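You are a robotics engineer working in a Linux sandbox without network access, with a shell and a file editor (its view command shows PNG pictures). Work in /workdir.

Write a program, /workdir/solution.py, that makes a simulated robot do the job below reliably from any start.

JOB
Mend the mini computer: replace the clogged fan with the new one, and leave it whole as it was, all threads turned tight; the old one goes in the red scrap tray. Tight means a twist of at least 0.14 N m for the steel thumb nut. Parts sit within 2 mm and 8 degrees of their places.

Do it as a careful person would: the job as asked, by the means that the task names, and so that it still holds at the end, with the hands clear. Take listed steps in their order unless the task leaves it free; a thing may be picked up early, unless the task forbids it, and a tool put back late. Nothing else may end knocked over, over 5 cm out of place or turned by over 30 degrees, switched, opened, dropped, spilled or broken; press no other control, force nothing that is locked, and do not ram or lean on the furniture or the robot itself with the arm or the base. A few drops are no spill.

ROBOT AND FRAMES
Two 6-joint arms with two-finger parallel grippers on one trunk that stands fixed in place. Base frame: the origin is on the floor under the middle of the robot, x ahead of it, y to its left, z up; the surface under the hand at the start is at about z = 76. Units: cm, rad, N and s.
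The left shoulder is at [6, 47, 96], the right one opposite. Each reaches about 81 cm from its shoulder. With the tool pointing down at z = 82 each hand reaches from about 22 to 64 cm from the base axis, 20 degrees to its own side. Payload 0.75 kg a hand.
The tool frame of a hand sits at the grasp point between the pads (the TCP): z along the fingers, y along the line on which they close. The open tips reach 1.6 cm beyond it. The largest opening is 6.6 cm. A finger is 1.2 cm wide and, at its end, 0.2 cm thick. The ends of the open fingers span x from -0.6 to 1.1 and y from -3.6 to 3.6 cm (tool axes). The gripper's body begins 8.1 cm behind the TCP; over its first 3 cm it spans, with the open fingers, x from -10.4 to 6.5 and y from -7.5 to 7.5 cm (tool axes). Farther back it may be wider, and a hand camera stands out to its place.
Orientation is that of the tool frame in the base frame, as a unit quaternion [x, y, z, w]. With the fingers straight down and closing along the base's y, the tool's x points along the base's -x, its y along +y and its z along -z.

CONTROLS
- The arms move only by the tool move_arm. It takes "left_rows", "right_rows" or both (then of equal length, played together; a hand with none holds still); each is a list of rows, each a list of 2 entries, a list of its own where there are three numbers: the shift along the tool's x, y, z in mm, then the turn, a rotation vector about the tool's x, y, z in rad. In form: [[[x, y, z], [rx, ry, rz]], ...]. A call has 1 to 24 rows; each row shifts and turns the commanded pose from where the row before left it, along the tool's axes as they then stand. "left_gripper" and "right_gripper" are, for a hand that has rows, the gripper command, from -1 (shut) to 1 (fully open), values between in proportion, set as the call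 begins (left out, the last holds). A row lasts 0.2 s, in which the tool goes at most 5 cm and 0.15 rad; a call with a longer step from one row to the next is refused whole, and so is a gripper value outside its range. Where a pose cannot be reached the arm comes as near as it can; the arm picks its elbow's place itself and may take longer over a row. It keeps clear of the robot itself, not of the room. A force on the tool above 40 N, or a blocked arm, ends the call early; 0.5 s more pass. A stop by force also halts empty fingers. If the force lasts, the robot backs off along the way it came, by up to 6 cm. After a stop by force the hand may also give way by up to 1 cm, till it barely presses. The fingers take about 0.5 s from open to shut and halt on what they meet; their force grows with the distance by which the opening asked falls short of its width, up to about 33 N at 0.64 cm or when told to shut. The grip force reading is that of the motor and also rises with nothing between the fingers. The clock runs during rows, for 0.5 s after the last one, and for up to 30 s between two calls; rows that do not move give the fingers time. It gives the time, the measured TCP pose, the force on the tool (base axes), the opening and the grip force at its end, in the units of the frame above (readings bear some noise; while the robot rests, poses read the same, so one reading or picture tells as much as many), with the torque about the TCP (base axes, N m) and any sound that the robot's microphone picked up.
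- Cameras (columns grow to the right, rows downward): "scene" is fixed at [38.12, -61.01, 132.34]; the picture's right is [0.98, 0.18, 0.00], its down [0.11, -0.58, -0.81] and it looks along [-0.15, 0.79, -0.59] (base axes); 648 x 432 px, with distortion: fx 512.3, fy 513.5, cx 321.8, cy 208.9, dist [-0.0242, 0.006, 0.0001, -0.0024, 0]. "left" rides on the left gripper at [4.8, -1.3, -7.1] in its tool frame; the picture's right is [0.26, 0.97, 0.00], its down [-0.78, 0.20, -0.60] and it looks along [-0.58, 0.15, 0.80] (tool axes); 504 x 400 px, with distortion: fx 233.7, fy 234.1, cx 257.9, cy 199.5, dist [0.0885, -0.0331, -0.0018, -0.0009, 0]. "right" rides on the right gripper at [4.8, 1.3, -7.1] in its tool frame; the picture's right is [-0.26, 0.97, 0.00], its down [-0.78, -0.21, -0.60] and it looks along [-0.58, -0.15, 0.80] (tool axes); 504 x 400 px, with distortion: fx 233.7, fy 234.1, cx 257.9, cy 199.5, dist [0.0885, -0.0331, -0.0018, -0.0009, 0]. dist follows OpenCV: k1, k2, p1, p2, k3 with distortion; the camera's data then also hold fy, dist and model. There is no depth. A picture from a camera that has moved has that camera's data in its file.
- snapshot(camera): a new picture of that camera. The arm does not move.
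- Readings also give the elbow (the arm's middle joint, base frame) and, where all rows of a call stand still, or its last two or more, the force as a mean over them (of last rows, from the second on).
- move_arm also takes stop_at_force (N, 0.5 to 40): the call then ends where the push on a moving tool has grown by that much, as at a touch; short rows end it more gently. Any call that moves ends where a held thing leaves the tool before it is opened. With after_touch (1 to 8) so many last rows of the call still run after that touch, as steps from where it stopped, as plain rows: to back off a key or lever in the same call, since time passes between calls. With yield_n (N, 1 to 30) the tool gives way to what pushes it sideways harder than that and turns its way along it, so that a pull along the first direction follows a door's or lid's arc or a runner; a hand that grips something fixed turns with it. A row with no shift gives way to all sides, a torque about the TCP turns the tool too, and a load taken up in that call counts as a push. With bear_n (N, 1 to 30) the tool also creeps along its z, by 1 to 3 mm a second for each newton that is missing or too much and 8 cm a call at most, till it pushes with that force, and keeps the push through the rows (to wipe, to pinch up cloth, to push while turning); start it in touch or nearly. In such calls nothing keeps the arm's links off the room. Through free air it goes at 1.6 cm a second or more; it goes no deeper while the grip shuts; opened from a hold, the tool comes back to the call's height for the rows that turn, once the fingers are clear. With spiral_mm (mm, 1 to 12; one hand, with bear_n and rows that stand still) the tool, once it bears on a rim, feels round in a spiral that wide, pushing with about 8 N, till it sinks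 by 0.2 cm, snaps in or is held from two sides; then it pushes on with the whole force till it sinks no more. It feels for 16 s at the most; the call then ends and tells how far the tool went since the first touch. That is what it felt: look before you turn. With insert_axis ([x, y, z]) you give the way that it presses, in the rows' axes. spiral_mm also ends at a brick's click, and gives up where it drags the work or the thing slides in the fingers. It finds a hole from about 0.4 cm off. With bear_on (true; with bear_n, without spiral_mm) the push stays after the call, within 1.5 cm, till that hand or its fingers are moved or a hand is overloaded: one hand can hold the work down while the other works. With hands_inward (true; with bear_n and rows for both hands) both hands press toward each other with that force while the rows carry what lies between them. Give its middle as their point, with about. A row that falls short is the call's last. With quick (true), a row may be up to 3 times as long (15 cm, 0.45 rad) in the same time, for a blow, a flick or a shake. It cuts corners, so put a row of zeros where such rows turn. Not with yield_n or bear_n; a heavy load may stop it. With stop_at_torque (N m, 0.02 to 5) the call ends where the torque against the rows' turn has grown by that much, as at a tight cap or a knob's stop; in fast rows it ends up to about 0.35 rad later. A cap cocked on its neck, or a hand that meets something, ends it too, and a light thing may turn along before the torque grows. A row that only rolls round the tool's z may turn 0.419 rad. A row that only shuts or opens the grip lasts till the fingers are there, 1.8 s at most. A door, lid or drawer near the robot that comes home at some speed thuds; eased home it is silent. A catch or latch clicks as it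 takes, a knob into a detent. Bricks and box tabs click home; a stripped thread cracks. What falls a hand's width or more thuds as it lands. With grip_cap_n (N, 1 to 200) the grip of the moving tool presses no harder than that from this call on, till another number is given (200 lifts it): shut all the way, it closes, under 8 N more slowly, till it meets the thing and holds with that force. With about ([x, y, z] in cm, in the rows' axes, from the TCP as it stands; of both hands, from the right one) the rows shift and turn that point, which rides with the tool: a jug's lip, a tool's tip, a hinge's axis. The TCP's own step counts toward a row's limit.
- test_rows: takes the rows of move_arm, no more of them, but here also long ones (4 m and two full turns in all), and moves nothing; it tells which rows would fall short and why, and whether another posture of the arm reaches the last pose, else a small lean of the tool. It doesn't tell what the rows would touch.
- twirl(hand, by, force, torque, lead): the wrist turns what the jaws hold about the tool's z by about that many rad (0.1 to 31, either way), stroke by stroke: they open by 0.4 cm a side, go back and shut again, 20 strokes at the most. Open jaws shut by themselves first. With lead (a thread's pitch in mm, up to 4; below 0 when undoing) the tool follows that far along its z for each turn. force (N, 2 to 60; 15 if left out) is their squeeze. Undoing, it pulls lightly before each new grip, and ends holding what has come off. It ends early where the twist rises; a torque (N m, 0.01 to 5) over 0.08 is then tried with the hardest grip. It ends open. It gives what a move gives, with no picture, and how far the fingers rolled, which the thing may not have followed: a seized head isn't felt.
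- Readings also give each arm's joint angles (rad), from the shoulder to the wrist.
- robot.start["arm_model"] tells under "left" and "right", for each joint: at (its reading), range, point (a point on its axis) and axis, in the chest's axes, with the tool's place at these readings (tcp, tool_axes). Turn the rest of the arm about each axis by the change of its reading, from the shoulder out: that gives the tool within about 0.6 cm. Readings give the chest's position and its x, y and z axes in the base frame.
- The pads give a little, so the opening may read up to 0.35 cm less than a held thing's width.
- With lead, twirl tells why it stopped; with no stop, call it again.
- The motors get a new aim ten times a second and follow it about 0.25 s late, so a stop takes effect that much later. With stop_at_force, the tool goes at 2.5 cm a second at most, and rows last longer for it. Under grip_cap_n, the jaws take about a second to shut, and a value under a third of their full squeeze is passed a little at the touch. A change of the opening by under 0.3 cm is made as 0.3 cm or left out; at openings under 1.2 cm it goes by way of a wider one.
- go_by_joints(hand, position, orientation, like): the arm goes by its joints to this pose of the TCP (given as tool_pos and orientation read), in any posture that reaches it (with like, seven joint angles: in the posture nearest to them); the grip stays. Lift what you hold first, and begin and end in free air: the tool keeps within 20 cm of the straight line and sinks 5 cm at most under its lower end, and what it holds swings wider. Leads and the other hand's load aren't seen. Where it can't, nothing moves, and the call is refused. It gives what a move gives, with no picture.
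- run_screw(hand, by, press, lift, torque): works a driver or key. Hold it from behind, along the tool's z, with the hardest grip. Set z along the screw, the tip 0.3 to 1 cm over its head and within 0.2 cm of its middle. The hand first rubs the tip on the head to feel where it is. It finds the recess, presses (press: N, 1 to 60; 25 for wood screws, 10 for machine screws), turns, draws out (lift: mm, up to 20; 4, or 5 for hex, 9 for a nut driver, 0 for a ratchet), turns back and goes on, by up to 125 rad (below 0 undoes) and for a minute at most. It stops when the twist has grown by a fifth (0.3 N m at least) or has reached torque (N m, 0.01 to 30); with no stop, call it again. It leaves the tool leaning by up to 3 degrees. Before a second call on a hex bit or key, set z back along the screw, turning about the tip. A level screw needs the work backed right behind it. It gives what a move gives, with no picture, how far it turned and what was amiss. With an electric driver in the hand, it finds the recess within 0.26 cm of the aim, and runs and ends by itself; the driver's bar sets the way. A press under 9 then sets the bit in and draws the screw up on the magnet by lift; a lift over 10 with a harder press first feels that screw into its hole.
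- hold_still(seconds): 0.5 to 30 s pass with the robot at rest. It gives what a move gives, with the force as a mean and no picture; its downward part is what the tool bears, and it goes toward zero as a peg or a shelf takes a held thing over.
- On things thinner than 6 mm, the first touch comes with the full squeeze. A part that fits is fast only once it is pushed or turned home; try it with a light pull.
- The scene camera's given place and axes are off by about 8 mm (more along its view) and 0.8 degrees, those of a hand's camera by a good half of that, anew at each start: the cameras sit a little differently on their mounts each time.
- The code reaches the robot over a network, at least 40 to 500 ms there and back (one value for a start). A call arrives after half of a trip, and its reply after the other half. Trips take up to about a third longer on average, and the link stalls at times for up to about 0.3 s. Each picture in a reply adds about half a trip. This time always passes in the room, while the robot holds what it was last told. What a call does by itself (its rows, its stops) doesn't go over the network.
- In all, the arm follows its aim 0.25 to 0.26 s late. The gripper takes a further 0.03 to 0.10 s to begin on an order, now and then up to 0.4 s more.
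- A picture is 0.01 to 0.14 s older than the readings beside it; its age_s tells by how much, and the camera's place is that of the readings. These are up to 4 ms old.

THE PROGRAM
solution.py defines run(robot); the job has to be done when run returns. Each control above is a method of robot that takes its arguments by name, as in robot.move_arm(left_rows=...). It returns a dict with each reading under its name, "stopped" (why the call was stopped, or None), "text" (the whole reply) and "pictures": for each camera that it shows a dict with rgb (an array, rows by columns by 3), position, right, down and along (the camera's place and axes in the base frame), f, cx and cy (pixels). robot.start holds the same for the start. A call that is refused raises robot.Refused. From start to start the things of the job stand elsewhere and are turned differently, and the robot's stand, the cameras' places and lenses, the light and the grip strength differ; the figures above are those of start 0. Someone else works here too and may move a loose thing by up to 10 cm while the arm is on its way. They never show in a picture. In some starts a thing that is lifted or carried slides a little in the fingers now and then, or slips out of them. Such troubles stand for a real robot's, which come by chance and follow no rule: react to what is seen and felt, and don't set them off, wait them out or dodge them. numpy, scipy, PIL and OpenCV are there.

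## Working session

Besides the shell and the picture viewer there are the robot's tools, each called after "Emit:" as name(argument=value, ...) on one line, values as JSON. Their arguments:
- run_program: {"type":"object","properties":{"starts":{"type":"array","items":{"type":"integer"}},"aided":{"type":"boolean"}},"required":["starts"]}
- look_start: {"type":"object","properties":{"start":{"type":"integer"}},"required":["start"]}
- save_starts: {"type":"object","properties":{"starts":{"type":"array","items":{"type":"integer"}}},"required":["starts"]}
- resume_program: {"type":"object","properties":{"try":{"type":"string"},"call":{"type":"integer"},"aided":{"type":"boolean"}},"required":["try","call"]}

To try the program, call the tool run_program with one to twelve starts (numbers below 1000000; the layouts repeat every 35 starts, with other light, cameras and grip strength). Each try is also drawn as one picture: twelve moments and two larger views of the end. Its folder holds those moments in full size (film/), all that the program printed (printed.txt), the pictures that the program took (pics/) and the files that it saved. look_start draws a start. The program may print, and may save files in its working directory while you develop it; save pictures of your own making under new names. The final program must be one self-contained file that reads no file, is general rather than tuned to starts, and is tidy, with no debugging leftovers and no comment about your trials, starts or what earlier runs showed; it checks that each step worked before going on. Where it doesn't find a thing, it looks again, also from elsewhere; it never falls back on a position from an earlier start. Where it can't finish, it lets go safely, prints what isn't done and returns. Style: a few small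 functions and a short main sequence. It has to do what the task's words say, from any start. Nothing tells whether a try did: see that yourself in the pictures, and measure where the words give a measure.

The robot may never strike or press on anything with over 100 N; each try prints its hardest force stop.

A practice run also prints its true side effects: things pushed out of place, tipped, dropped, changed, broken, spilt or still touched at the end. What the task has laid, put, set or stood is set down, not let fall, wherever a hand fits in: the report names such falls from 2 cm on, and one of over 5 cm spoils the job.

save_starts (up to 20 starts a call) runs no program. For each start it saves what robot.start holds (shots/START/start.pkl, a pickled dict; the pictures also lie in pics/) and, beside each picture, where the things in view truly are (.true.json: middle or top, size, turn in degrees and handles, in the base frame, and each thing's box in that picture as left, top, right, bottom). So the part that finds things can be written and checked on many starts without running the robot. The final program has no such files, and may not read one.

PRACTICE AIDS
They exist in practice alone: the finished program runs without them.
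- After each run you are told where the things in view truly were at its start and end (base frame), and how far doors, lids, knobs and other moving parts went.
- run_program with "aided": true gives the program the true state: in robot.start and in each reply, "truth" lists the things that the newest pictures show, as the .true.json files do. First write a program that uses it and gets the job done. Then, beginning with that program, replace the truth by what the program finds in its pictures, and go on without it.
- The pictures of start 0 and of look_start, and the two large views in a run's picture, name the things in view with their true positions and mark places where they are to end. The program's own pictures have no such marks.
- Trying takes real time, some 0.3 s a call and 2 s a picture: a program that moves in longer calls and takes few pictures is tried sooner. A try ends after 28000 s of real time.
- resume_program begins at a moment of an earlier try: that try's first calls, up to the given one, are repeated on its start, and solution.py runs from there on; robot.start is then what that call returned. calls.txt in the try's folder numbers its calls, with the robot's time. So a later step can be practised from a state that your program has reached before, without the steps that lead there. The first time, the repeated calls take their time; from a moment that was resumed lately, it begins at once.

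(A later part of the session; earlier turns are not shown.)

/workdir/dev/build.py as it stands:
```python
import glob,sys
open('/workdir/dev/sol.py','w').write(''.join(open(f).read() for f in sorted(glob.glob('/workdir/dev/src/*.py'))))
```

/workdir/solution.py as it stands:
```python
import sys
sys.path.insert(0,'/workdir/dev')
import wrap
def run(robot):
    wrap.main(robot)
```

```bash
cd /workdir/dev; python build.py; wc -l sol.py; cp sol.py /workdir/solution.py; cat sol.py | head -420
```

```text
1658 sol.py
"""Replace the clogged fan of a mini computer, with two soft arms guided by their hand cameras.

Lengths are in cm, angles in rad. A pose is a 4 x 4 matrix; a place is (x, y, yaw) on the table.
"""
import contextlib
import itertools

import cv2
import numpy as np
from scipy.spatial.transform import Rotation

TABLE = 76.0
PI = np.pi


class Trouble(Exception):
    """A step did not work."""


# ---------------------------------------------------------------- geometry

def frame(shift=(0, 0, 0), turn=(0, 0, 0)):
    pose = np.eye(4)
    pose[:3, :3], pose[:3, 3] = cv2.Rodrigues(np.array(turn, float))[0], shift
    return pose


def from_axes(origin, *axes):
    return frame(origin, Rotation.from_matrix(np.transpose(axes)).as_rotvec())


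def turn_of(pose):
    return Rotation.from_matrix(pose[:3, :3]).as_rotvec()


def on_table(place, height=0.0, *lean):
    pose = frame([place[0], place[1], TABLE + height], [0, 0, place[2]])
    return pose @ frame(turn=[*lean, 0]) if lean else pose


def place_of(pose):
    return np.array([pose[0, 3], pose[1, 3], np.arctan2(pose[1, 0], pose[0, 0])])


def raised(pose, by):
    return frame([0, 0, by]) @ pose


def apply(pose, points):
    return np.asarray(points) @ pose[:3, :3].T + pose[:3, 3]


def between(start, end, share):
    turn = frame(turn=share * turn_of(end @ inv(start))) @ frame(turn=turn_of(start))
    return frame(start[:3, 3] + share * (end[:3, 3] - start[:3, 3])) @ turn


def gap(start, end):
    """Distance and angle between two poses."""
    return np.array([norm(end[:3, 3] - start[:3, 3]), norm(turn_of(inv(start) @ end))])


def wrap(angle, period=2 * PI):
    return (angle + period / 2) % period - period / 2


inv, norm = np.linalg.inv, np.linalg.norm


# ---------------------------------------------------------------- edge models
# A row is a point, its tangent (the inside lies to the left), the contrast from outside to inside
# (weights of red, green, blue and of brightness either way) and the direction from which the edge shows.

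DARK, LIGHT, ANY = (-.33, -.33, -.33, 0), (.33, .33, .33, 0), (0, 0, 0, 1)
GREY, RED, BLACK, HOLE = (-.7, 0, .7, .7), (1, -.6, -.4, 0), (.3, -1.4, .5, 0), (.4, -.33, -1, .5)
FRONT, BACK = 1, -1


def line(start, end, contrast, side=0, spacing=.3):
    start, way = np.array(start, float), np.subtract(end, start)
    count, tangent = max(1, round(norm(way) / spacing)), way / norm(way)
    return np.array([[*(start + way * (i + 1) / (count + 1)), *tangent, *contrast, *(side * np.cross(tangent, [0, 0, 1]))]
                     for i in range(count)])


def outline(corners, z, *look, **spacing):
    return np.vstack([line([*a, z], [*b, z], *look, **spacing) for a, b in zip(corners, np.roll(corners, -1, 0))])


def box(half_x, half_y, z, *look, **spacing):
    return outline([(-half_x, -half_y), (half_x, -half_y), (half_x, half_y), (-half_x, half_y)], z, *look, **spacing)


def ring(radius, z, contrast, side=0, count=20):
    return np.array([[radius * cos, radius * sin, z, -sin, cos, 0, *contrast, side * cos, side * sin, 0]
                     for angle in np.arange(count) * 2 * PI / count for cos, sin in [(np.cos(angle), np.sin(angle))]])


def moved(edges, pose):
    return np.c_[apply(pose, edges[:, :3]), edges[:, 3:6] @ pose[:3, :3].T, edges[:, 6:10], edges[:, 10:] @ pose[:3, :3].T]


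STUD, STUD_TOP, RIM, LID_TOP, SEAT = 4.8, 4.3, 2.5, 3.3, 1.4
GUIDE = np.vstack([line([2.2, 2.25, 1.7], [-2.2, 2.25, 1.7], LIGHT, FRONT, .2), line([-2, 2.11, 1.7], [2, 2.11, 1.7], LIGHT, BACK, .2)])
LID_FACE = np.vstack([box(6.1, 2.9, .8, GREY, BACK), box(6.1, 2.9, .8, ANY, FRONT)]
                     + [moved(box(.105, 1.9, .8, DARK, spacing=.5), frame([x, 0, 0])) for x in np.arange(-3.5, 4) * .604])
LID = np.vstack([LID_FACE, box(6.1, 2.9, 0, GREY, FRONT)])
LID_SKIN = np.array(list(itertools.product((-5, -4, -3, 3, 4, 5), (-1.8, -.9, .9, 1.8), [.8])))
VENTS = np.array(list(itertools.product((-2.1, 2.1), (-1.8, 1.8), [LID_TOP])))
BLADES, HUB = np.vstack([ring(1.1, .9, ANY, 0, 11), ring(1.5, .9, ANY, 0, 13)])[:, :3], ring(.4, 1, ANY, 0, 7)[:, :3]
SHUT_CASE = np.vstack([moved(LID_FACE, frame([0, 0, RIM])), box(6.1, 2.9, 0, GREY, FRONT)])
WALLS = np.vstack([box(6.1, 2.9, RIM, GREY, BACK), box(6.1, 2.9, 0, GREY, FRONT), box(5.83, 2.65, RIM, DARK, BACK), box(5.83, 2.65, RIM, ANY, FRONT)])
NEW_FAN = np.vstack([box(2, 2, 1, BLACK, BACK), box(2, 2, 0, BLACK, FRONT), ring(.66, 1.02, LIGHT)])
OLD_FACE = np.vstack([box(2, 2, 1, ANY, FRONT), ring(1.87, 1, DARK), ring(.81, .96, LIGHT)])
OLD_FAN = np.vstack([OLD_FACE, box(2, 2, 1, GREY, BACK), box(2, 2, 0, GREY, FRONT)])
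CLOGGED_CASE = np.vstack([WALLS, moved(np.vstack([OLD_FACE, box(2, 2, 1, ANY, BACK)]), frame([0, 0, SEAT]))])
EMPTY_CASE = np.vstack([WALLS, GUIDE, moved(GUIDE, frame(turn=[0, 0, PI]))])
CASE_ENDS = WALLS[np.abs(WALLS[:, 0]) > 3.5]
NUT = np.vstack([ring(1.05, 1.3, GREY, BACK, 32), ring(1.05, 1.3, ANY, FRONT, 32), ring(1.05, .45, ANY, FRONT, 32), ring(.265, 1.3, ANY, 0, 10)])
NUT_RIMS = np.vstack([ring(1.05, 1.3, GREY, 0, 63), ring(1.05, .45, GREY, 0, 63), ring(.62, 0, GREY, 0, 37),
                      ring(.265, 1.3, HOLE, 0, 32), ring(.34, 0, HOLE, 0, 41)])
NUT_SIDES = np.vstack([line([0, side * radius, middle + side * half], [0, side * radius, middle - side * half], GREY, 0, .1)
                       for side in (1, -1) for radius, middle, half in ((1.05, .875, -.425), (.62, .225, -.225))])
POSTS = np.array([[end * STUD, 0, z] for end in (1, -1) for z in np.arange(1, STUD_TOP, .3)])
TRAY = np.vstack([box(4.25, 5, 2.2, RED, BACK, spacing=.5), box(4.1, 4.85, 0, RED, FRONT, spacing=.5)])


def resting(tip):
    """The pose of a nut that rests on the table, tipped about y: leaning, on its side or upside down."""
    sin, cos = np.sin(tip), np.cos(tip)
    return frame([0, 0, max(1.05 * sin + .425 * abs(cos), .62 * sin + .875 * cos)], [0, tip, 0]) @ frame([0, 0, -.875])


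def nut_outline(tip, pose, camera):
    """The edges of a tipped nut that show to a camera, evenly spread in its view."""
    way = apply(inv(pose @ resting(tip)), camera[:3, 3]) - [0, 0, .875]
    way /= norm(way)
    edges = np.vstack([NUT_RIMS, moved(NUT_SIDES, frame(turn=[0, 0, np.arctan2(way[1], way[0])]))])
    edges[:len(NUT_RIMS), 3:6] *= 1 if way[2] > 0 else -1
    x, y, z = (edges[:, None, :3] + np.arange(.1, 2.5, .1)[:, None] * way).T
    edges = edges[~np.any((np.hypot(x, y) < np.where(z > .45, 1.04, .61)) & (np.abs(z - .65) < .645), 0)]
    return moved(edges[np.diff(np.cumsum(norm(np.cross(edges[:, 3:6], way), axis=1)) // 1.5, prepend=0) > 0], resting(tip))


def finger_outline(opening, sign, length=3.2, corner=.15):
    """Corners of a finger as its hand's camera sees it, in the tool frame."""
    front, back = np.array([.874, .218, 1.6]), np.array([-.106, 0, 1.6])
    front_way, back_way = np.array([.201, .43, -1]), np.array([-.362, .1, -1])
    corners = np.array([front + length * front_way, front + corner * front_way, [.77, 0, 1.6], [0, 0, 1.6],
                        back + corner * back_way, back + length * back_way])
    return (corners + [0, opening / 2, 0]) * [1, sign, 1]


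def finger_edges(opening):
    return np.vstack([line(corners[i], corners[i + 1], DARK if sign > 0 else LIGHT, spacing=.2)
                      for sign in (-1, 1) for corners in [finger_outline(opening, sign)] for i in (0, 2, 4)])


def grasp(tip_height, yaw, tilt=0.0, along=.38):
    """The tool's pose in a thing's frame, with the fingertips round its middle."""
    return frame([0, 0, tip_height + .5 * abs(np.sin(tilt))], [0, 0, yaw]) @ frame(turn=[0, PI + tilt, 0]) @ frame([-along, 0, -1.6])


class Thing:
    """Its lie is its height above the table and its lean about its x and y. One that has fallen may lie anyhow.
    Its skin is the points at which its colour is checked. Of a nut, tip and undone tell how far it is tipped over and unscrewed."""

    def __init__(self, name, edges, size, period, tip_height=.16, tilts=(0,), along=.38, seat=None, skin=None, clean=None):
        self.name, self.edges, self.size, self.period = name, edges, np.array(size), period
        self.seat, self.skin, self.clean = seat, skin, clean
        self.tip = self.undone = 0.0
        yaws, length = np.arange(0, 6.2, period or PI / 4), (size[0] - size[1]) / 2
        self.grasps = [grasp(tip_height, yaw, tilt, along) for tilt in tilts for yaw in yaws]
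        self.spare_grasps = [frame([end * length, 0, 0]) @ grasp(tip_height, yaw, tilt, along)
                             for end in (0, 1, -1) for tilt in (0, .3, -.3) for yaw in yaws]
        self.lay(None)

    def lay(self, place, height=0.0, fallen=False):
        self.place, self.lie, self.fallen = place, np.array([height, 0, 0]), fallen

    @property
    def pose(self):
        return on_table(self.place, *self.lie)

    @contextlib.contextmanager
    def seen_as(self, edges):
        usual, self.edges = self.edges, edges
        try:
            yield
        finally:
            self.edges = usual

    def corners(self):
        return np.array(list(itertools.product((-.5, .5), (-.5, .5), (0, 1)))) * self.size

    def distance(self, points):
        """From points to the thing's box."""
        local = apply(inv(self.pose), points) - [0, 0, self.size[2] / 2]
        return norm(np.maximum(np.abs(local) - self.size / 2, 0), axis=-1)


# ---------------------------------------------------------------- pictures

class Picture:
    """A picture, scaled so that the wooden top reads about (1, 1, 1), and the matching of edge models in it."""

    def __init__(self, shot):
        self.shot = shot
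        rgb = cv2.GaussianBlur(shot["rgb"].astype(np.float32), (0, 0), .7)
        red, green, blue = rgb.reshape(-1, 3).T
        wood = (red > 1.1 * blue) & (red < 1.4 * green) & (green > .97 * blue) & (green > 50)
        self.image = rgb / (np.median(rgb.reshape(-1, 3)[wood], 0) if wood.sum() > 500 else np.float32([170, 150, 130]))
        self.hidden = np.pad(np.zeros(np.subtract(rgb.shape[:2], 6), np.uint8), 3, constant_values=1)
        self.camera = from_axes(shot["position"], shot["right"], shot["down"], shot["along"])

    def project(self, points):
        """Pixels of points that are given in the camera's frame."""
        k1, k2, p1, p2, k3 = map(float, self.shot["dist"])
        depth = np.maximum(points[..., 2], .5)
        x, y = np.clip(points[..., 0] / depth, -1.6, 1.6), np.clip(points[..., 1] / depth, -1.6, 1.6)
        r = x * x + y * y
        gain = 1 + r * (k1 + r * (k2 + r * k3)) + 2 * (p1 * y + p2 * x)
        return np.stack([self.shot["f"] * (x * gain + p2 * r) + self.shot["cx"],
                         self.shot["fy"] * (y * gain + p1 * r) + self.shot["cy"]], -1)

    @staticmethod
    def read(image, pixels):
        return cv2.remap(image, pixels.astype(np.float32), None, cv2.INTER_LINEAR, borderMode=cv2.BORDER_REPLICATE)

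    def cover(self, pixels):
        """Leave out the hull of these pixels."""
        hull = cv2.convexHull(np.round(pixels).astype(np.int32))
        cv2.fillConvexPoly(self.hidden, hull, 1)
        cv2.polylines(self.hidden, [hull], True, 1, 8)

    def hide(self, pose, corners):
        points = apply(inv(self.camera) @ pose, corners)
        if points[:, 2].min() > 2:
            self.cover(self.project(points))

    def plain(self):
        """Where bare wood shows. Faint edges and tints, as shadows and grain make them, count only if they join strong ones."""
        level = self.image.mean(2)
        red, _, blue = (cv2.blur(self.image, (3, 3)).transpose(2, 0, 1) - level) / (level + .1) * (self.shot["rgb"][..., 0] < 245)
        step = cv2.morphologyEx(np.log(level + .4), cv2.MORPH_GRADIENT, np.ones((3, 3)))
        odd = np.max([step / .1, blue / .11, red / .3, 4 - level / .07], 0) * (1 - self.hidden)
        parts = cv2.connectedComponents(np.uint8(odd > 1))[1]
        return np.uint8(~np.isin(parts, parts[odd > 2]))

    def off_colour(self, thing, pose):
        """How much the colours tell against a thing at a pose (camera frame): its skin must not be green like the
        circuit board, and of the fans only the clean one has a hub far brighter than its blades."""
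        if thing.skin is None:
            return 0
        skin, hub = (self.read(self.image, self.project(apply(pose, points))[None])[0] for points in (thing.skin, HUB))
        wrong_fan = thing.clean is not None and thing.clean != (np.median(hub.mean(1)) > 4.5 * np.median(skin.mean(1)))
        return np.mean(skin @ [-1.25, 2, -1.25] > .02) + .45 * wrong_fan

    @staticmethod
    def response(edges, change):
        """How well colour changes (..., edge, rgb) agree with the contrast expected at the edges."""
        weights = edges[:, 6:10].astype(np.float32)
        return np.einsum("...ec,ec->...e", change, weights[:, :3]) + weights[:, 3] * np.abs(change @ np.full(3, 1 / 3, np.float32))

    @staticmethod
    def faces(edges, eyes):
        """Which edges show to cameras at these points of the model's frame."""
        return eyes @ edges[:, 10:].T >= (edges[:, :3] * edges[:, 10:]).sum(1)

    def contrast(self, edges, places, height, width):
        """For many places at once: how well the colours to both sides of the model's edges suit it."""
        view = inv(self.camera)
        cos, sin, zero = np.cos(places[:, 2]), np.sin(places[:, 2]), 0 * places[:, 2]
        turns = view[:3, :3] @ np.array([[cos, -sin, zero], [sin, cos, zero], [zero, zero, zero + 1]]).transpose(2, 0, 1)
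        origins = apply(view, np.c_[places[:, :2], zero + TABLE + height])
        outward = width * np.cross(edges[:, 3:6], [0, 0, 1])
        inner, outer = (self.project(np.float32(points) @ np.float32(turns).transpose(0, 2, 1) + np.float32(origins[:, None]))
                        for points in (edges[:, :3] - outward, edges[:, :3] + outward))
        facing = self.faces(edges, -np.einsum("nij,ni->nj", turns, origins))
        seen = facing & (self.read(self.hidden, inner) + self.read(self.hidden, outer) == 0)
        response = self.response(edges, self.read(self.image, inner) - self.read(self.image, outer))
        return (seen * response / (np.abs(response) + .12)).sum(1) / np.maximum(seen.sum(1), .6 * facing.sum(1) + 1)

    def scan(self, edges, height, middle, span, keep=4):
        """The likeliest distinct places within span (x, y, yaw) of middle, searched from coarse to fine."""
        radius = norm(edges[:, :2], axis=1).max()
        unit = np.array([1, 1, 1 / radius])
        width = min(.6, radius / 4)
        places = middle + np.array(list(itertools.product(*[width * u * np.arange(-(s // (width * u)), s // (width * u) + 1)
                                                            for s, u in zip(span, unit)])))
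        for level in range(3):
            some = edges[::max(1, len(edges) // (50 << level))]
            scores = np.concatenate([self.contrast(some, part, height, width) for part in np.array_split(places, len(places) // 4000 + 1)])
            places, width = places[np.argsort(-scores)], width / 2
            if level < 2:
                around = np.array(list(itertools.product(*[(-1, 0, 1) if s else (0,) for s in span]))) * width * unit
                places = np.unique((places[:150, None] + around).reshape(-1, 3).round(4), axis=0)
        best = []
        while len(places) and len(best) < keep:
            best.append(places[0])
            places = places[norm((places - places[0]) / unit, axis=1) > .45]
        return best

    def find_edges(self, edges, pose, reach):
        """For each edge of a model at a pose (camera frame): its pixel, its normal, the way to the nearest
        suitable edge in the picture, the weight of that find, and whether the edge is in view."""
        pixels = self.project(apply(pose, edges[:, :3]))
        along = self.project(apply(pose, edges[:, :3] + .01 * edges[:, 3:6])) - pixels
        along /= norm(along, axis=1)[:, None] + 1e-12
        normals = along[:, ::-1] * [-1, 1]
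        offsets = np.arange(-reach - 1.5, reach + 1.6, .5)
        profile = sum(self.read(self.image, pixels + k * along + offsets[:, None, None] * normals) for k in (-1, 0, 1)) / 3
        slope = np.maximum(self.response(edges, profile[:-2] - profile[2:]), 0)
        peaks = (slope[1:-1] >= slope[:-2]) & (slope[1:-1] > slope[2:])
        offsets, each = offsets[2:-2], np.arange(len(edges))
        best = np.argmax(peaks * np.sqrt(slope[1:-1]) * np.exp(-.5 * (offsets / (.7 * reach + .5)) ** 2)[:, None], 0)
        before, top, after = (slope[best + k, each] for k in range(3))
        ways = offsets[best] + .25 * np.clip((before - after) / np.minimum(before - 2 * top + after, -1e-9), -1, 1)
        seen = self.faces(edges, inv(pose)[:3, 3]) & (self.read(self.hidden, pixels[None])[0] == 0)
        return pixels, normals, ways, seen * peaks[best, each] * top ** 2 / (top ** 2 + .02 ** 2), seen

    def fit(self, edges, pose_for, start, reach=5):
        """Fit pose_for(x) to the picture, x being of unit variance beforehand. Gives the score, x and its covariance."""
        x, identity = np.array(start, float), np.eye(len(start))
        for reach in np.geomspace(reach, 1.5, 7):
            pose = pose_for(x)
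            pixels, normals, ways, weights, seen = self.find_edges(edges, pose, reach)
            slopes = np.array([((self.project(apply(pose_for(x + 1e-4 * unit), edges[:, :3])) - pixels) * normals).sum(1) * 1e4
                               for unit in identity])
            change = 0 * x
            for _ in range(4):
                trust = weights / (1 + ((ways - change @ slopes) / (.3 * reach)) ** 2) ** 2 / 1.5 ** 2
                information = (slopes * trust) @ slopes.T + identity
                change = np.linalg.solve(information, slopes @ (trust * ways) - x)
            x += change
        hits = weights @ np.exp(-.5 * ((ways - change @ slopes) / .7) ** 2)
        return hits / max(seen.sum(), .4 * self.faces(edges, inv(pose)[:3, 3]).sum() + 1), x, inv(information)


# ---------------------------------------------------------------- arms

JOINTS = [0, 1, 3, 4, 5, 6]
ENCODER_STEP = 2 * PI / 4096
STIFFNESS = np.array([100, 230, 250, 60, 60, 14.])
BIAS_DOUBT = np.array([.02, .03, .03, .06, .06, .06])
STAND_EDGE = (17.5, 80.5)
STROKE = 5.6
STILL = [[0, 0, 0], [0, 0, 0]]


class Arm:
    """Motion of a soft arm. True angles are readings plus a bias; each joint rests within a band of slack round its aim."""

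    def __init__(self, robot, side):
        model, chest = robot.start["arm_model"][side], np.array(robot.start["chest position"])
        self.robot, self.side, self.sign = robot, side, 1 if side == "left" else -1
        self.zero, self.limits, self.axes, self.pivots = (np.array(model[key])[JOINTS] for key in ("at", "range", "axis", "point"))
        self.axes, self.pivots = self.axes / norm(self.axes, axis=1)[:, None], self.pivots + chest
        self.tool, self.shoulder = from_axes(model["tcp"] + chest, *model["tool_axes"]), self.pivots[0, :2]
        self.spin = -np.sign(self.axes[5] @ self.tool[:3, 2])
        self.bias, self.heard = np.zeros(6), ""
        self.slack = np.array([[0, 3], [-5, 16], [2, 7], [0, 3], [-3, 4], [0, 4]]) / 1000
        self.slack_doubt = np.array([np.diag(pair) ** 2 for pair in [(3, 1), (10, 4), (5, 2), (3, 1), (4, 1.5), (2, 1)]]) / 1e6
        self.note(robot.start)
        self.aim, self.wanted = self.angles.copy(), self.angles.copy()

    def note(self, reply):
        self.heard += str(reply.get("heard", ""))
        if self.side + "_joint angles" in reply:
            self.angles = np.round(np.array(reply[self.side + "_joint angles"])[JOINTS] / ENCODER_STEP) * ENCODER_STEP
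            self.opening, self.push = reply[self.side + "_grip_width"], reply[self.side + "_ft_force"][2]
        return reply

    def chain(self, angles):
        """The tool's pose and the Jacobian."""
        pose, axes, pivots = np.eye(4), [], []
        for axis, pivot, angle in zip(self.axes, self.pivots, angles - self.zero):
            axes.append(pose[:3, :3] @ axis)
            pivots.append(apply(pose, pivot))
            turn = frame(pivot, axis * angle)
            turn[:3, 3] -= turn[:3, :3] @ pivot
            pose = pose @ turn
        pose = pose @ self.tool
        return pose, np.vstack([np.cross(axes, pose[:3, 3] - pivots).T, np.transpose(axes)])

    def forward(self, angles):
        return self.chain(angles)[0]

    @property
    def pose(self):
        return self.forward(self.angles + self.bias)

    def solve(self, goal, seed=None, bend=.25, roll=3.0):
        """Angles that give a pose, with the elbow and the wrist well bent; None if there are none."""
        if norm(apply(goal, [0, 0, -20]) - self.pivots[1]) > 60.6 * np.cos(bend / 2):
            return None
        angles = self.zero.copy() if seed is None else seed.copy()
        for _ in range(50):
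            pose, jacobian = self.chain(angles)
            change = np.linalg.solve(jacobian, np.r_[goal[:3, 3] - pose[:3, 3], turn_of(goal @ inv(pose))])
            angles += change * min(1, .4 / (np.abs(change).max() + 1e-12))
            if np.abs(change).max() < 1e-5:
                angles[5] = wrap(angles[5] - self.bias[5]) + self.bias[5]
                read = angles - self.bias
                inside = np.all(((read > self.limits[:, 0] + .04) & (read < self.limits[:, 1] - .04))[:5])
                return angles if inside and min(read[2], read[4]) > .8 * bend and abs(read[5]) < roll else None
        return None

    def reaches(self, *poses):
        """Whether the arm has these poses with room to spare and the hand clear of the robot's stand."""
        return all(np.all(norm(np.maximum(middles[:, ::2] - STAND_EDGE, 0), axis=1) > radii + 2.3)
                   and self.solve(pose, bend=.5, roll=2.75) is not None for pose in poses for middles, radii in [self.spheres(pose, 0)])

    def above(self, pose, rise):
        """A raised pose, drawn in toward the shoulder if the arm is too short for it."""
        wrist = apply(raised(pose, rise), [0, 0, -20]) - self.pivots[1]
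        return frame([*wrist[:2] * min(0, 59.8 / norm(wrist) - 1), rise]) @ pose

    def route(self, goal, step=2.5):
        """Joint readings along the straight way to a pose."""
```

```bash
cd /workdir/dev; sed -n 420,840p sol.py
```

```text
        """Joint readings along the straight way to a pose."""
        start = self.angles + self.bias
        end = self.solve(goal, roll=max(3, abs(self.angles[5]) + .03))
        if end is None:
            raise Trouble("a pose is out of reach")
        first, last = self.forward(start), self.forward(np.r_[end[:5], start[5]])
        count = int(max(*gap(first, last) / [step, .12], abs(end[5] - start[5]) / .13)) + 1
        angles, route = start, []
        for share in np.arange(1, count + 1) / count:
            angles = self.solve(between(first, last, share) @ frame(turn=[0, 0, self.spin * share * (start[5] - end[5])]), angles, .1)
            if angles is None:
                raise Trouble("the way is out of reach")
            route.append(angles - self.bias)
        return route

    def rows(self, aims):
        poses, rows = [self.forward(aim) for aim in [self.aim, *aims]], []
        for start, end in zip(poses, poses[1:]):
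            count = int(max(gap(start, end) / [4.5, .14])) + 1
            parts = [between(start, end, i / count) for i in range(count + 1)]
            rows += [[(10 * step[:3, 3]).tolist(), turn_of(step).tolist()] for step in (inv(a) @ b for a, b in zip(parts, parts[1:]))]
        return rows

    def send(self, rows, aim, **options):
        """Play rows that end at this aim. Tells whether a stop on torque came; any other stop is trouble."""
        self.aim = aim.copy()
        for first in range(0, len(rows), 24):
            reply = self.note(self.robot.move_arm(**{self.side + "_rows": rows[first:first + 24]}, **options))
            if reply["stopped"] or "out of reach" in reply["text"]:
                self.aim, self.wanted = self.angles.copy(), self.angles.copy()
                self.slack_doubt[:, 0, 0] += .004 ** 2
                if "stop_at_torque" in options and "torque" in str(reply["stopped"]):
                    return True
                raise Trouble(reply["stopped"] or "the arm fell short")
        return False

    def go(self, goal, step=2.5, touching=False):
        """Move straight, leading each joint by its slack, and learn the slack from where the joints come to rest."""
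        start, self.wanted = self.angles, self.angles.copy()
        lead, way, aims = self.aim - start, np.zeros(6), []
        for angles in self.route(goal, step):
            moving = np.abs(angles - self.wanted) > .0009
            way[moving], self.wanted[moving] = np.sign(angles - self.wanted)[moving], angles[moving]
            lead = np.where(way, self.slack[:, 0] + way * self.slack[:, 1], lead)
            aims.append(self.wanted + lead)
        aims += [aims[-1], aims[-1], self.wanted + self.slack[:, 0]]
        self.send(self.rows(aims), aims[-1])
        travel = np.abs(self.angles - start)[:5].max()
        self.slack_doubt += np.diag([.0003 + .01 * travel, .0001 + .003 * travel]) ** 2
        at_edge = (way * (self.angles - start) > .002) | (way * (self.wanted - self.angles) > .002)
        for joint in [] if touching else np.flatnonzero(at_edge):
            edge, doubt = np.array([1, way[joint]]), self.slack_doubt[joint]
            gain = doubt @ edge / (edge @ doubt @ edge + .002 ** 2)
            self.slack[joint] += gain * (aims[-2][joint] - self.angles[joint] - edge @ self.slack[joint])
            self.slack[joint, 1] = max(self.slack[joint, 1], .002)
            self.slack_doubt[joint] -= np.outer(gain, edge @ doubt)

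    def settle(self, goal, within=.15, step=2.5):
        for _ in range(3):
            self.go(goal, step)
            if gap(self.pose, goal)[0] < within:
                return

    def lift(self, rise):
        self.settle(self.above(self.pose, rise), .5, 1)

    def press(self, force):
        """Bear down with about this force (N) at the pose last asked for."""
        aim = self.wanted + self.slack[:, 0] - self.chain(self.wanted)[1][2] * force / 100 / STIFFNESS
        self.send(self.rows([aim, aim]), aim)

    def relax(self):
        self.wanted = self.angles.copy()
        self.press(0)

    def roll(self, by, step=.41, **options):
        """Turn the wrist alone; counterclockwise from above is positive."""
        count, change = int(abs(by) / step) + 1, np.r_[np.zeros(5), self.spin * by]
        self.wanted = self.wanted + change
        return self.send([[[0, 0, 0], [0, 0, -by / count]]] * count + [STILL], self.aim + change, **options)

    def wind_up(self, by):
        """Roll as little as need be to leave the wrist room for a turn."""
        angle = self.spin * self.wanted[5]
        change = np.clip(angle, -STROKE / 2 - min(by, 0), STROKE / 2 - max(by, 0)) - angle
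        if change:
            self.roll(change)

    def roll_for(self, goal):
        """The roll that gives the tool a pose's heading."""
        angles = self.solve(goal)
        return np.inf if angles is None else self.spin * (angles[5] - self.bias[5] - self.wanted[5])

    def grip(self, opening):
        self.send([STILL], self.aim, **{self.side + "_gripper": float(np.clip(opening / 3.3 - 1, -1, 1))})

    def spheres(self, pose, opening):
        """Middles and radii of balls that cover the hand; the first four are the fingers."""
        balls = [(.4, s * (opening / 2 + out), z, r) for s in (-1, 1) for out, z, r in ((.4, -.3, .9), (1.1, -3.5, 1.7))]
        balls += [(0, y, -10, 3) for y in (-5, 0, 5)] + [(0, 0, z, 3.5) for z in (-14, -19)]
        balls = np.array(balls + [(-8.2, 0, -10.2, 2.9), (5.3, -1.3 * self.sign, -8, 1.8)])
        return apply(pose, balls[:, :3]), balls[:, 3]


class Hand(Arm):
    """An arm with its camera, and what it holds."""

    def __init__(self, robot, side):
        super().__init__(robot, side)
        s = self.sign
        self.mount = from_axes([4.8, -1.27 * s, -7.06], [.2562 * s, .9666, 0], [-.7758, .2055 * s, -.5966], [-.5767, .1532 * s, .8025])
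        self.bias_doubt, self.looked_at = np.diag(BIAS_DOUBT ** 2), self.angles
        self.load, self.in_hand, self.partner, self.mount_score = None, None, None, 0

    def snapshot(self):
        """A picture that belongs to the last readings: it is taken again if the arm has crept since."""
        for _ in range(4):
            angles, shot = self.angles, self.note(self.robot.snapshot(camera=self.side))["pictures"][self.side]
            if norm(apply(self.forward(angles), [4.8, -1.27 * self.sign, -7.06]) - shot["position"]) > .25:
                self.note(self.robot.hold_still(seconds=.5))
            if np.all(self.angles == angles):
                break
        picture = Picture(shot)
        picture.camera = self.pose @ self.mount
        return picture

    def calibrate(self):
        """Find how the camera sits on the hand, from the outline of the fingers. The best match so far is kept."""
        mount, doubt, least = self.mount, np.diag([.25, .25, .45, .005, .005, .005]), 1
        for opening, guesses, reach in ((6.6, (-3, -1, 1, 3), 12), (2.2, (0,), 5)):
            self.grip(opening)
            picture, edges = self.snapshot(), finger_edges(self.opening)
            score, x, left = max((picture.fit(edges, lambda x: inv(mount @ frame(*np.split(doubt @ x, 2))), [*guess, 0, 0, 0], reach)
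                                  for guess in itertools.product(guesses, repeat=3)), key=lambda fit: fit[0])
            mount, doubt, least = mount @ frame(*np.split(doubt @ x, 2)), doubt @ np.linalg.cholesky(left), min(least, score)
        if least > max(self.mount_score, .6):
            self.mount, self.mount_score = mount, least

    def view(self, hide_load=True):
        picture = self.snapshot()
        picture.hidden[300:] = 1
        for sign in (-1, 1):
            pixels = picture.project(apply(inv(self.mount), finger_outline(self.opening, sign, 5.5, 0)))
            picture.cover(np.vstack([pixels, pixels[0] + [300 * sign, 0], pixels[0] + [300 * sign, 500], pixels[-1] + [0, 300]]))
        picture.hide(self.partner.pose, [[x * wide, y * wide, z] for z, wide in ((1.6, .8), (-5, 2.8)) for x in (-1, 1) for y in (-1, 1)])
        if self.load and hide_load:
            picture.hide(self.pose @ self.in_hand, self.load.corners())
        return picture

    def look(self, thing, zones=(), hidden=()):
        """Find a thing at its place or in some zones (middle, span, height, lean), leaving out boxes (pose, corners) of others.
        That corrects its place and the joints' bias. Tells whether it was seen."""
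        picture = self.view()
        for pose, corners in hidden:
            picture.hide(pose, corners)
        known = np.r_[thing.place, thing.lie]
        guesses = [known] + [np.r_[place, thing.lie] for place in
                             picture.scan(thing.edges, thing.lie[0], thing.place, (1.3, 1.3, min(.2, thing.period)), 3)]
        for middle, span, height, lean in zones:
            edges, spans = moved(thing.edges, frame(turn=[lean, 0, 0])), (span, span, PI if lean else thing.period / 2)
            guesses += [np.r_[place, height, lean, 0] for place in picture.scan(edges, height, np.r_[middle[:2], thing.place[2]], spans)]
        travel = (np.abs(self.angles - self.looked_at) * [1, 1, 1, 1, 1, .05]).max()
        loose = 1e-4 + thing.fallen * (1 if zones else .4)
        doubt = np.diag(np.r_[np.zeros(6), 1, 1, .1 if thing.period else 1e-4, loose * np.array([.5, .15, .15])] ** 2)
        doubt[:6, :6] = self.bias_doubt + np.eye(6) * (.003 + .02 * travel) ** 2
        spread, fits = np.linalg.cholesky(doubt), []
        for guess, reach in itertools.product(guesses, (4, 9)):
            def state(x, guess=guess):
                return np.split(np.r_[self.bias, guess] + spread @ x, [6, 9])

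            def pose_for(x):
                bias, place, lie = state(x)
                return inv(self.forward(self.angles + bias) @ self.mount) @ on_table(place, *lie)

            score, x, left = picture.fit(thing.edges, pose_for, np.zeros(12), reach)
            score -= picture.off_colour(thing, pose_for(x))
            fits.append((score - .004 * x @ x - .12 * (norm(guess - known) > 3 or thing.fallen), *state(x), left))
        score, bias, place, lie, left = max(fits, key=lambda fit: fit[0])
        if score > .42:
            self.bias, thing.place, thing.lie, self.looked_at = bias, place, lie, self.angles
            self.bias_doubt = (spread @ left @ spread.T)[:6, :6]
        return score > .42

    def check_load(self):
        """Measure how the held thing sits in the fingers, where it may have slid and swung. Gives its pose."""
        picture, known, spread, best = self.view(hide_load=False), self.in_hand, np.array([.25, .03, .25, .01, .08, .01]), .35
        if abs(self.opening - self.load.size[1] + .12) > .45:
            raise Trouble(f"the {self.load.name} is not in the hand")

        def in_hand(x):
            return frame(known[:3, 3] * [1, 0, 1] + (spread * x)[:3], (spread * x)[3:]) @ frame(turn=turn_of(known))

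        for lean, down, along in itertools.product((0, -1.5, 1.5), (0, 1, 2, -1, 3), (0, -1, 1, -2, 2)):
            guess = np.array([along, 0, down, 0, lean, 0])
            score, x, _ = picture.fit(self.load.edges, lambda x: inv(self.mount) @ in_hand(guess + x), np.zeros(6))
            score -= .003 * norm(guess + x) ** 2 + .06 * guess.any()
            if score > best:
                best, self.in_hand = score, in_hand(guess + x)
            if best > .72:
                break
        return self.pose @ self.in_hand

    def left_behind(self, case, point, rise):
        """Whether a point of the case has stayed down while the hand rose from it."""
        picture, spread, fits = self.view(), np.array([.3, .3, .3, .05, .05, .04]), []
        for hung in (frame(), frame([0, 0, rise]), frame([0, 0, .56 * rise], [0, -rise * point[0] / 52, 0])):
            def pose(x, hung=hung):
                return case.pose @ hung @ frame(*np.split(spread * x, 2))

            score, x, _ = picture.fit(case.edges, lambda x: inv(picture.camera) @ pose(x), np.zeros(6), 6)
            fits.append((score - .004 * x @ x, apply(pose(x), point)[2] - TABLE - point[2]))
        score, risen = max(fits)
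        return score > .4 and risen < rise / 2


class Top:
    """A map of where the table top is bare. Seen from the robot's side, the desk's front may pass for bare top;
    so a second map, void, keeps what does not look bare from the other side."""

    CELL, CORNER = .25, np.array([18, -48])

    def __init__(self):
        self.cells = np.dstack([*(np.indices((220, 384)) * self.CELL + self.CORNER[:, None, None]), np.full((220, 384), TABLE)])
        self.bare, self.void = np.zeros((2, 220, 384), bool)

    def survey(self, picture, reach, things):
        """Enter what a picture shows within reach of its camera, leaving out what these things hide."""
        for thing in things:
            picture.hide(thing.pose, thing.corners() * (1 + .6 / thing.size))
        points = apply(inv(picture.camera), self.cells)
        pixels = picture.project(points)
        plain = picture.read(cv2.erode(picture.plain(), np.ones((3, 3))), pixels) > 0
        seen = (picture.read(picture.hidden, pixels) == 0) & (points[..., 2] > 1) & (norm(points, axis=2) < reach)
        seen = cv2.erode(seen.astype(np.uint8), np.ones((3, 3))) > 0
        self.bare[seen] = plain[seen]
        seen &= self.cells[..., 0] < picture.camera[0, 3]
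        self.void[seen] = ~plain[seen]

    def greyness(self, picture, things):
        """By how much each cell of the bare top is greyer than all round it, as a stray nut makes it."""
        for thing in things:
            picture.hide(thing.pose, thing.corners())
        points = apply(inv(picture.camera), self.cells + [0, 0, 1.4])
        pixels = picture.project(points)
        red, _, blue = picture.image.transpose(2, 0, 1)
        grey = cv2.GaussianBlur(picture.read((blue - red) / (picture.image.mean(2) + .1) * (1 - picture.hidden), pixels), (0, 0), 1)
        around = cv2.dilate(grey, cv2.circle(np.zeros((15, 15), np.uint8), (7, 7), 7, 1))
        bare = cv2.morphologyEx(self.bare.astype(np.uint8), cv2.MORPH_CLOSE, np.ones((13, 13)))
        return (grey - around) * bare * (picture.read(picture.hidden, pixels) == 0) * (points[..., 2] > 1) * (norm(points, axis=2) < 34)

    def bare_share(self, place, radius):
        return self.bare[norm(self.cells[..., :2] - place[:2], axis=2) < radius].sum() * (self.CELL / radius) ** 2 / PI

    def forget_specks(self):
        self.bare = cv2.morphologyEx(np.uint8(self.bare), cv2.MORPH_CLOSE, np.ones((4, 4))) > 0

    def distance(self, thing):
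        return thing.distance(self.cells + [0, 0, thing.lie[0]])

    def adjoining(self, bare, things):
        """The connected part of a map that adjoins these things most."""
        beside = np.any([self.distance(thing) < 4 for thing in things], 0)
        parts = cv2.connectedComponents(np.pad(bare[1:-1, 1:-1], 1).astype(np.uint8), connectivity=4)[1]
        return parts == np.bincount(parts[beside & (parts > 0)], minlength=2)[1:].argmax() + 1

    def inland(self, thing):
        """A map of the distance to the top's edge, which is taken to be the hull of the bare part round a thing."""
        away = norm(self.cells[..., :2] - thing.place[:2], axis=2)
        part = np.uint8(self.adjoining(self.bare, [thing]) & ~self.void & (away < 22) | (away == away.min()))
        return self.depth(cv2.fillConvexPoly(0 * part, cv2.convexHull(cv2.findNonZero(part)), 1))

    def depth(self, part):
        return cv2.distanceTransform(np.uint8(part), cv2.DIST_L2, 5) * self.CELL

    def at(self, values, points):
        return Picture.read(values, (points[..., 1::-1] - self.CORNER[::-1]) / self.CELL)

    def under(self, thing, margin=1.2):
        return (self.distance(thing) < margin) & (self.inland(thing) > .5)

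    def clear(self, thing, margin=1.2):
        self.bare |= self.under(thing, margin)

    def room(self, points, things, lifted):
        """How far points are from anything or the top's edge, counting these things in and the lifted one out."""
        bare = self.bare | (lifted.place is not None and self.under(lifted))
        for thing in things:
            bare &= self.distance(thing) > .1
        return self.at(self.depth(self.adjoining(bare, things)), points)

# ---------------------------------------------------------------- finding and moving things

class Bench:
    """The hands, the things and the ways to find, take and put them. A part that is on the case or in a hand has no place."""

    def __init__(self, robot):
        self.robot, self.top = robot, Top()
        self.hands = [Hand(robot, side) for side in ("left", "right")]
        self.hands[0].partner, self.hands[1].partner = self.hands[::-1]
        tilts = (0, .25, -.25, .5, -.5)
        self.case = Thing("case", SHUT_CASE, (12.2, 5.8, 4.6), PI, 1.2, tilts)
        self.lid = Thing("lid", LID, (12.2, 5.8, .8), PI, seat=[0, 0, RIM], skin=LID_SKIN)
        self.nuts = [Thing("nut", NUT, (2.1, 2.1, 1.3), 0, along=.15, seat=[end * STUD, 0, LID_TOP]) for end in (1, -1)]
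        self.old_fan = Thing("old fan", OLD_FAN, (4, 4, 1), PI / 2, tilts=tilts, seat=[0, 0, SEAT], skin=BLADES, clean=False)
        self.new_fan = Thing("new fan", NEW_FAN, (4, 4, 1), PI / 2, tilts=tilts, skin=BLADES, clean=True)
        self.tray = Thing("tray", TRAY, (8.5, 10, 2.2), PI)
        self.worker = self.home = self.stand = None

    def others(self, *but):
        things = [self.case, self.lid, *self.nuts, self.old_fan, self.new_fan, self.tray]
        return [thing for thing in things if thing.place is not None and thing not in but]

    def nearest_hand(self, thing):
        return min(self.hands, key=lambda hand: norm(thing.place[:2] - hand.shoulder))

    def travel(self, hand, goal):
        """Go to a pose: straight if it is all but above or below, else up, across and down."""
        start = hand.pose
        if norm((goal - start)[:2, 3]) > .8 or gap(start, goal)[1] > .2:
            lowest = [[0, 0, 1.6]] if hand.load is None else apply(hand.in_hand, hand.load.corners())
            way = np.linspace(start[:3, 3], goal[:3, 3], 20) * [1, 1, 0] + [0, 0, TABLE]
            near_case = self.case.place is not None and self.case.distance(way).min() < 8
            floor = TABLE + (1 if hand.load is self.case else 6 if near_case else 3.5)
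            for pose in (start, goal):
                rise = floor - apply(pose, lowest)[:, 2].min()
                if rise > .2:
                    hand.settle(hand.above(pose, rise), .4)
        hand.go(goal, 2.5 if gap(hand.pose, goal)[0] > 5 else .7)

    def rest(self, hand):
        goal = on_table((25, 33 * hand.sign, 0), 18) @ grasp(0, 0)
        if gap(hand.pose, goal)[0] > 4:
            self.travel(hand, goal)

    def use(self, hand):
        self.rest(hand.partner)
        return hand

    def overlook(self, hand, place, height):
        """Take the hand to three views of a place, one after another."""
        way = place[:2] - hand.shoulder
        middle = hand.shoulder + way * min(1, 51 / norm(way))
        for turn in (0, 2.1, -2.1):
            yaw = np.arctan2(way[1], way[0]) + turn
            self.travel(hand, on_table((*middle, yaw), height) @ grasp(0, 0) @ frame([3, 0, 0]))
            yield

    def survey(self, hand, thing):
        """Map the top round a thing anew."""
        for _ in self.overlook(hand, thing.place, 11):
            if self.search(hand, thing):
                self.top.survey(hand.view(), 30, self.others())

    def scene(self):
        for hand in self.hands:
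            self.rest(hand)
        return Picture(self.robot.snapshot(camera="scene")["pictures"]["scene"])

    def views(self):
        """Wide pictures of the top, first from the scene camera and then from each hand."""
        yield self.scene()
        for hand, x in itertools.product(self.hands, (31, 42)):
            self.travel(self.use(hand), on_table((x, 9 * hand.sign, 0), 18) @ grasp(0, 0))
            yield hand.view()

    def spot(self, thing):
        """Search the whole top for a thing, in one view after another till the match is clear. Tells whether there was any."""
        spread, best = np.array([1, 1, 1.5, .03, .03, .1]), .8
        middle = np.array([43, 0, 0 if thing.place is None else thing.place[2]])
        for picture in self.views():
            for other in self.others(thing):
                picture.hide(other.pose, other.corners() * [.9, .9, 1])
            for place in picture.scan(thing.edges, 0, middle, (24, 40, thing.period / 2)):
                pose = inv(picture.camera) @ on_table(place)
                score = (picture.fit(thing.edges, lambda x: pose @ frame(*np.split(spread * x, 2)), np.zeros(6), 3)[0]
                         + picture.contrast(thing.edges, place[None], 0, .2)[0] - picture.off_colour(thing, pose))
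                if score > best:
                    best = score
                    thing.lay(place)
            if best > 1.2:
                break
        return best > .8

    def decoys(self, thing):
        """Boxes (pose, corners) of what might be taken for a thing. One that has fallen may lie in the case or the tray."""
        others = self.others(thing, *(self.case, self.tray) * thing.fallen)
        boxes = [(other.pose, other.corners() * (1 if other in self.nuts else [.7, .7, 1])) for other in others]
        if thing in self.nuts:
            boxes += [(self.case.pose @ frame(nut.seat), nut.corners()) for nut in self.nuts if nut.place is None]
            boxes += [(self.case.pose, VENTS)] * (self.lid.place is None)
        return boxes

    def search(self, hand, thing):
        """Look for a thing all round its place; for one that has fallen, on and against the case too."""
        zones = [(thing.place, 14, thing.lie[0], 0)]
        if thing.fallen:
            zones = [(thing.place, 16, 0, 0)] + [(self.case.place, 7, height, 0) for height in (SEAT, RIM, LID_TOP) if thing is not self.case]
            zones += [(self.case.place, span, height, .5) for span, height in ((9, 1.3), (4, 3.6)) if thing is self.lid]
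        return hand.look(thing, zones, self.decoys(thing))

    def find(self, hand, thing):
        """See a thing from where the hand is, else from higher up and other sides, else in wide views."""
        if self.search(hand, thing):
            return
        if hand.load is None:
            if any(self.search(hand, thing) for _ in self.overlook(hand, thing.place, 14)):
                return
            if thing not in self.nuts:
                self.spot(thing)
        thing.fallen = True
        raise Trouble(f"the {thing.name} is not where it was")

    def align(self, hand, thing, pose, within=.12):
        """Bring the tool to a pose given in a thing's frame, looking at the thing after each move."""
        for _ in range(5):
            self.travel(hand, thing.pose @ pose)
            if not hand.look(thing):
                raise Trouble(f"the {thing.name} is out of sight")
            miss = (thing.pose @ pose - hand.pose)[:3, 3]
            if norm(miss * [1, 1, .5]) < within:
                return
```

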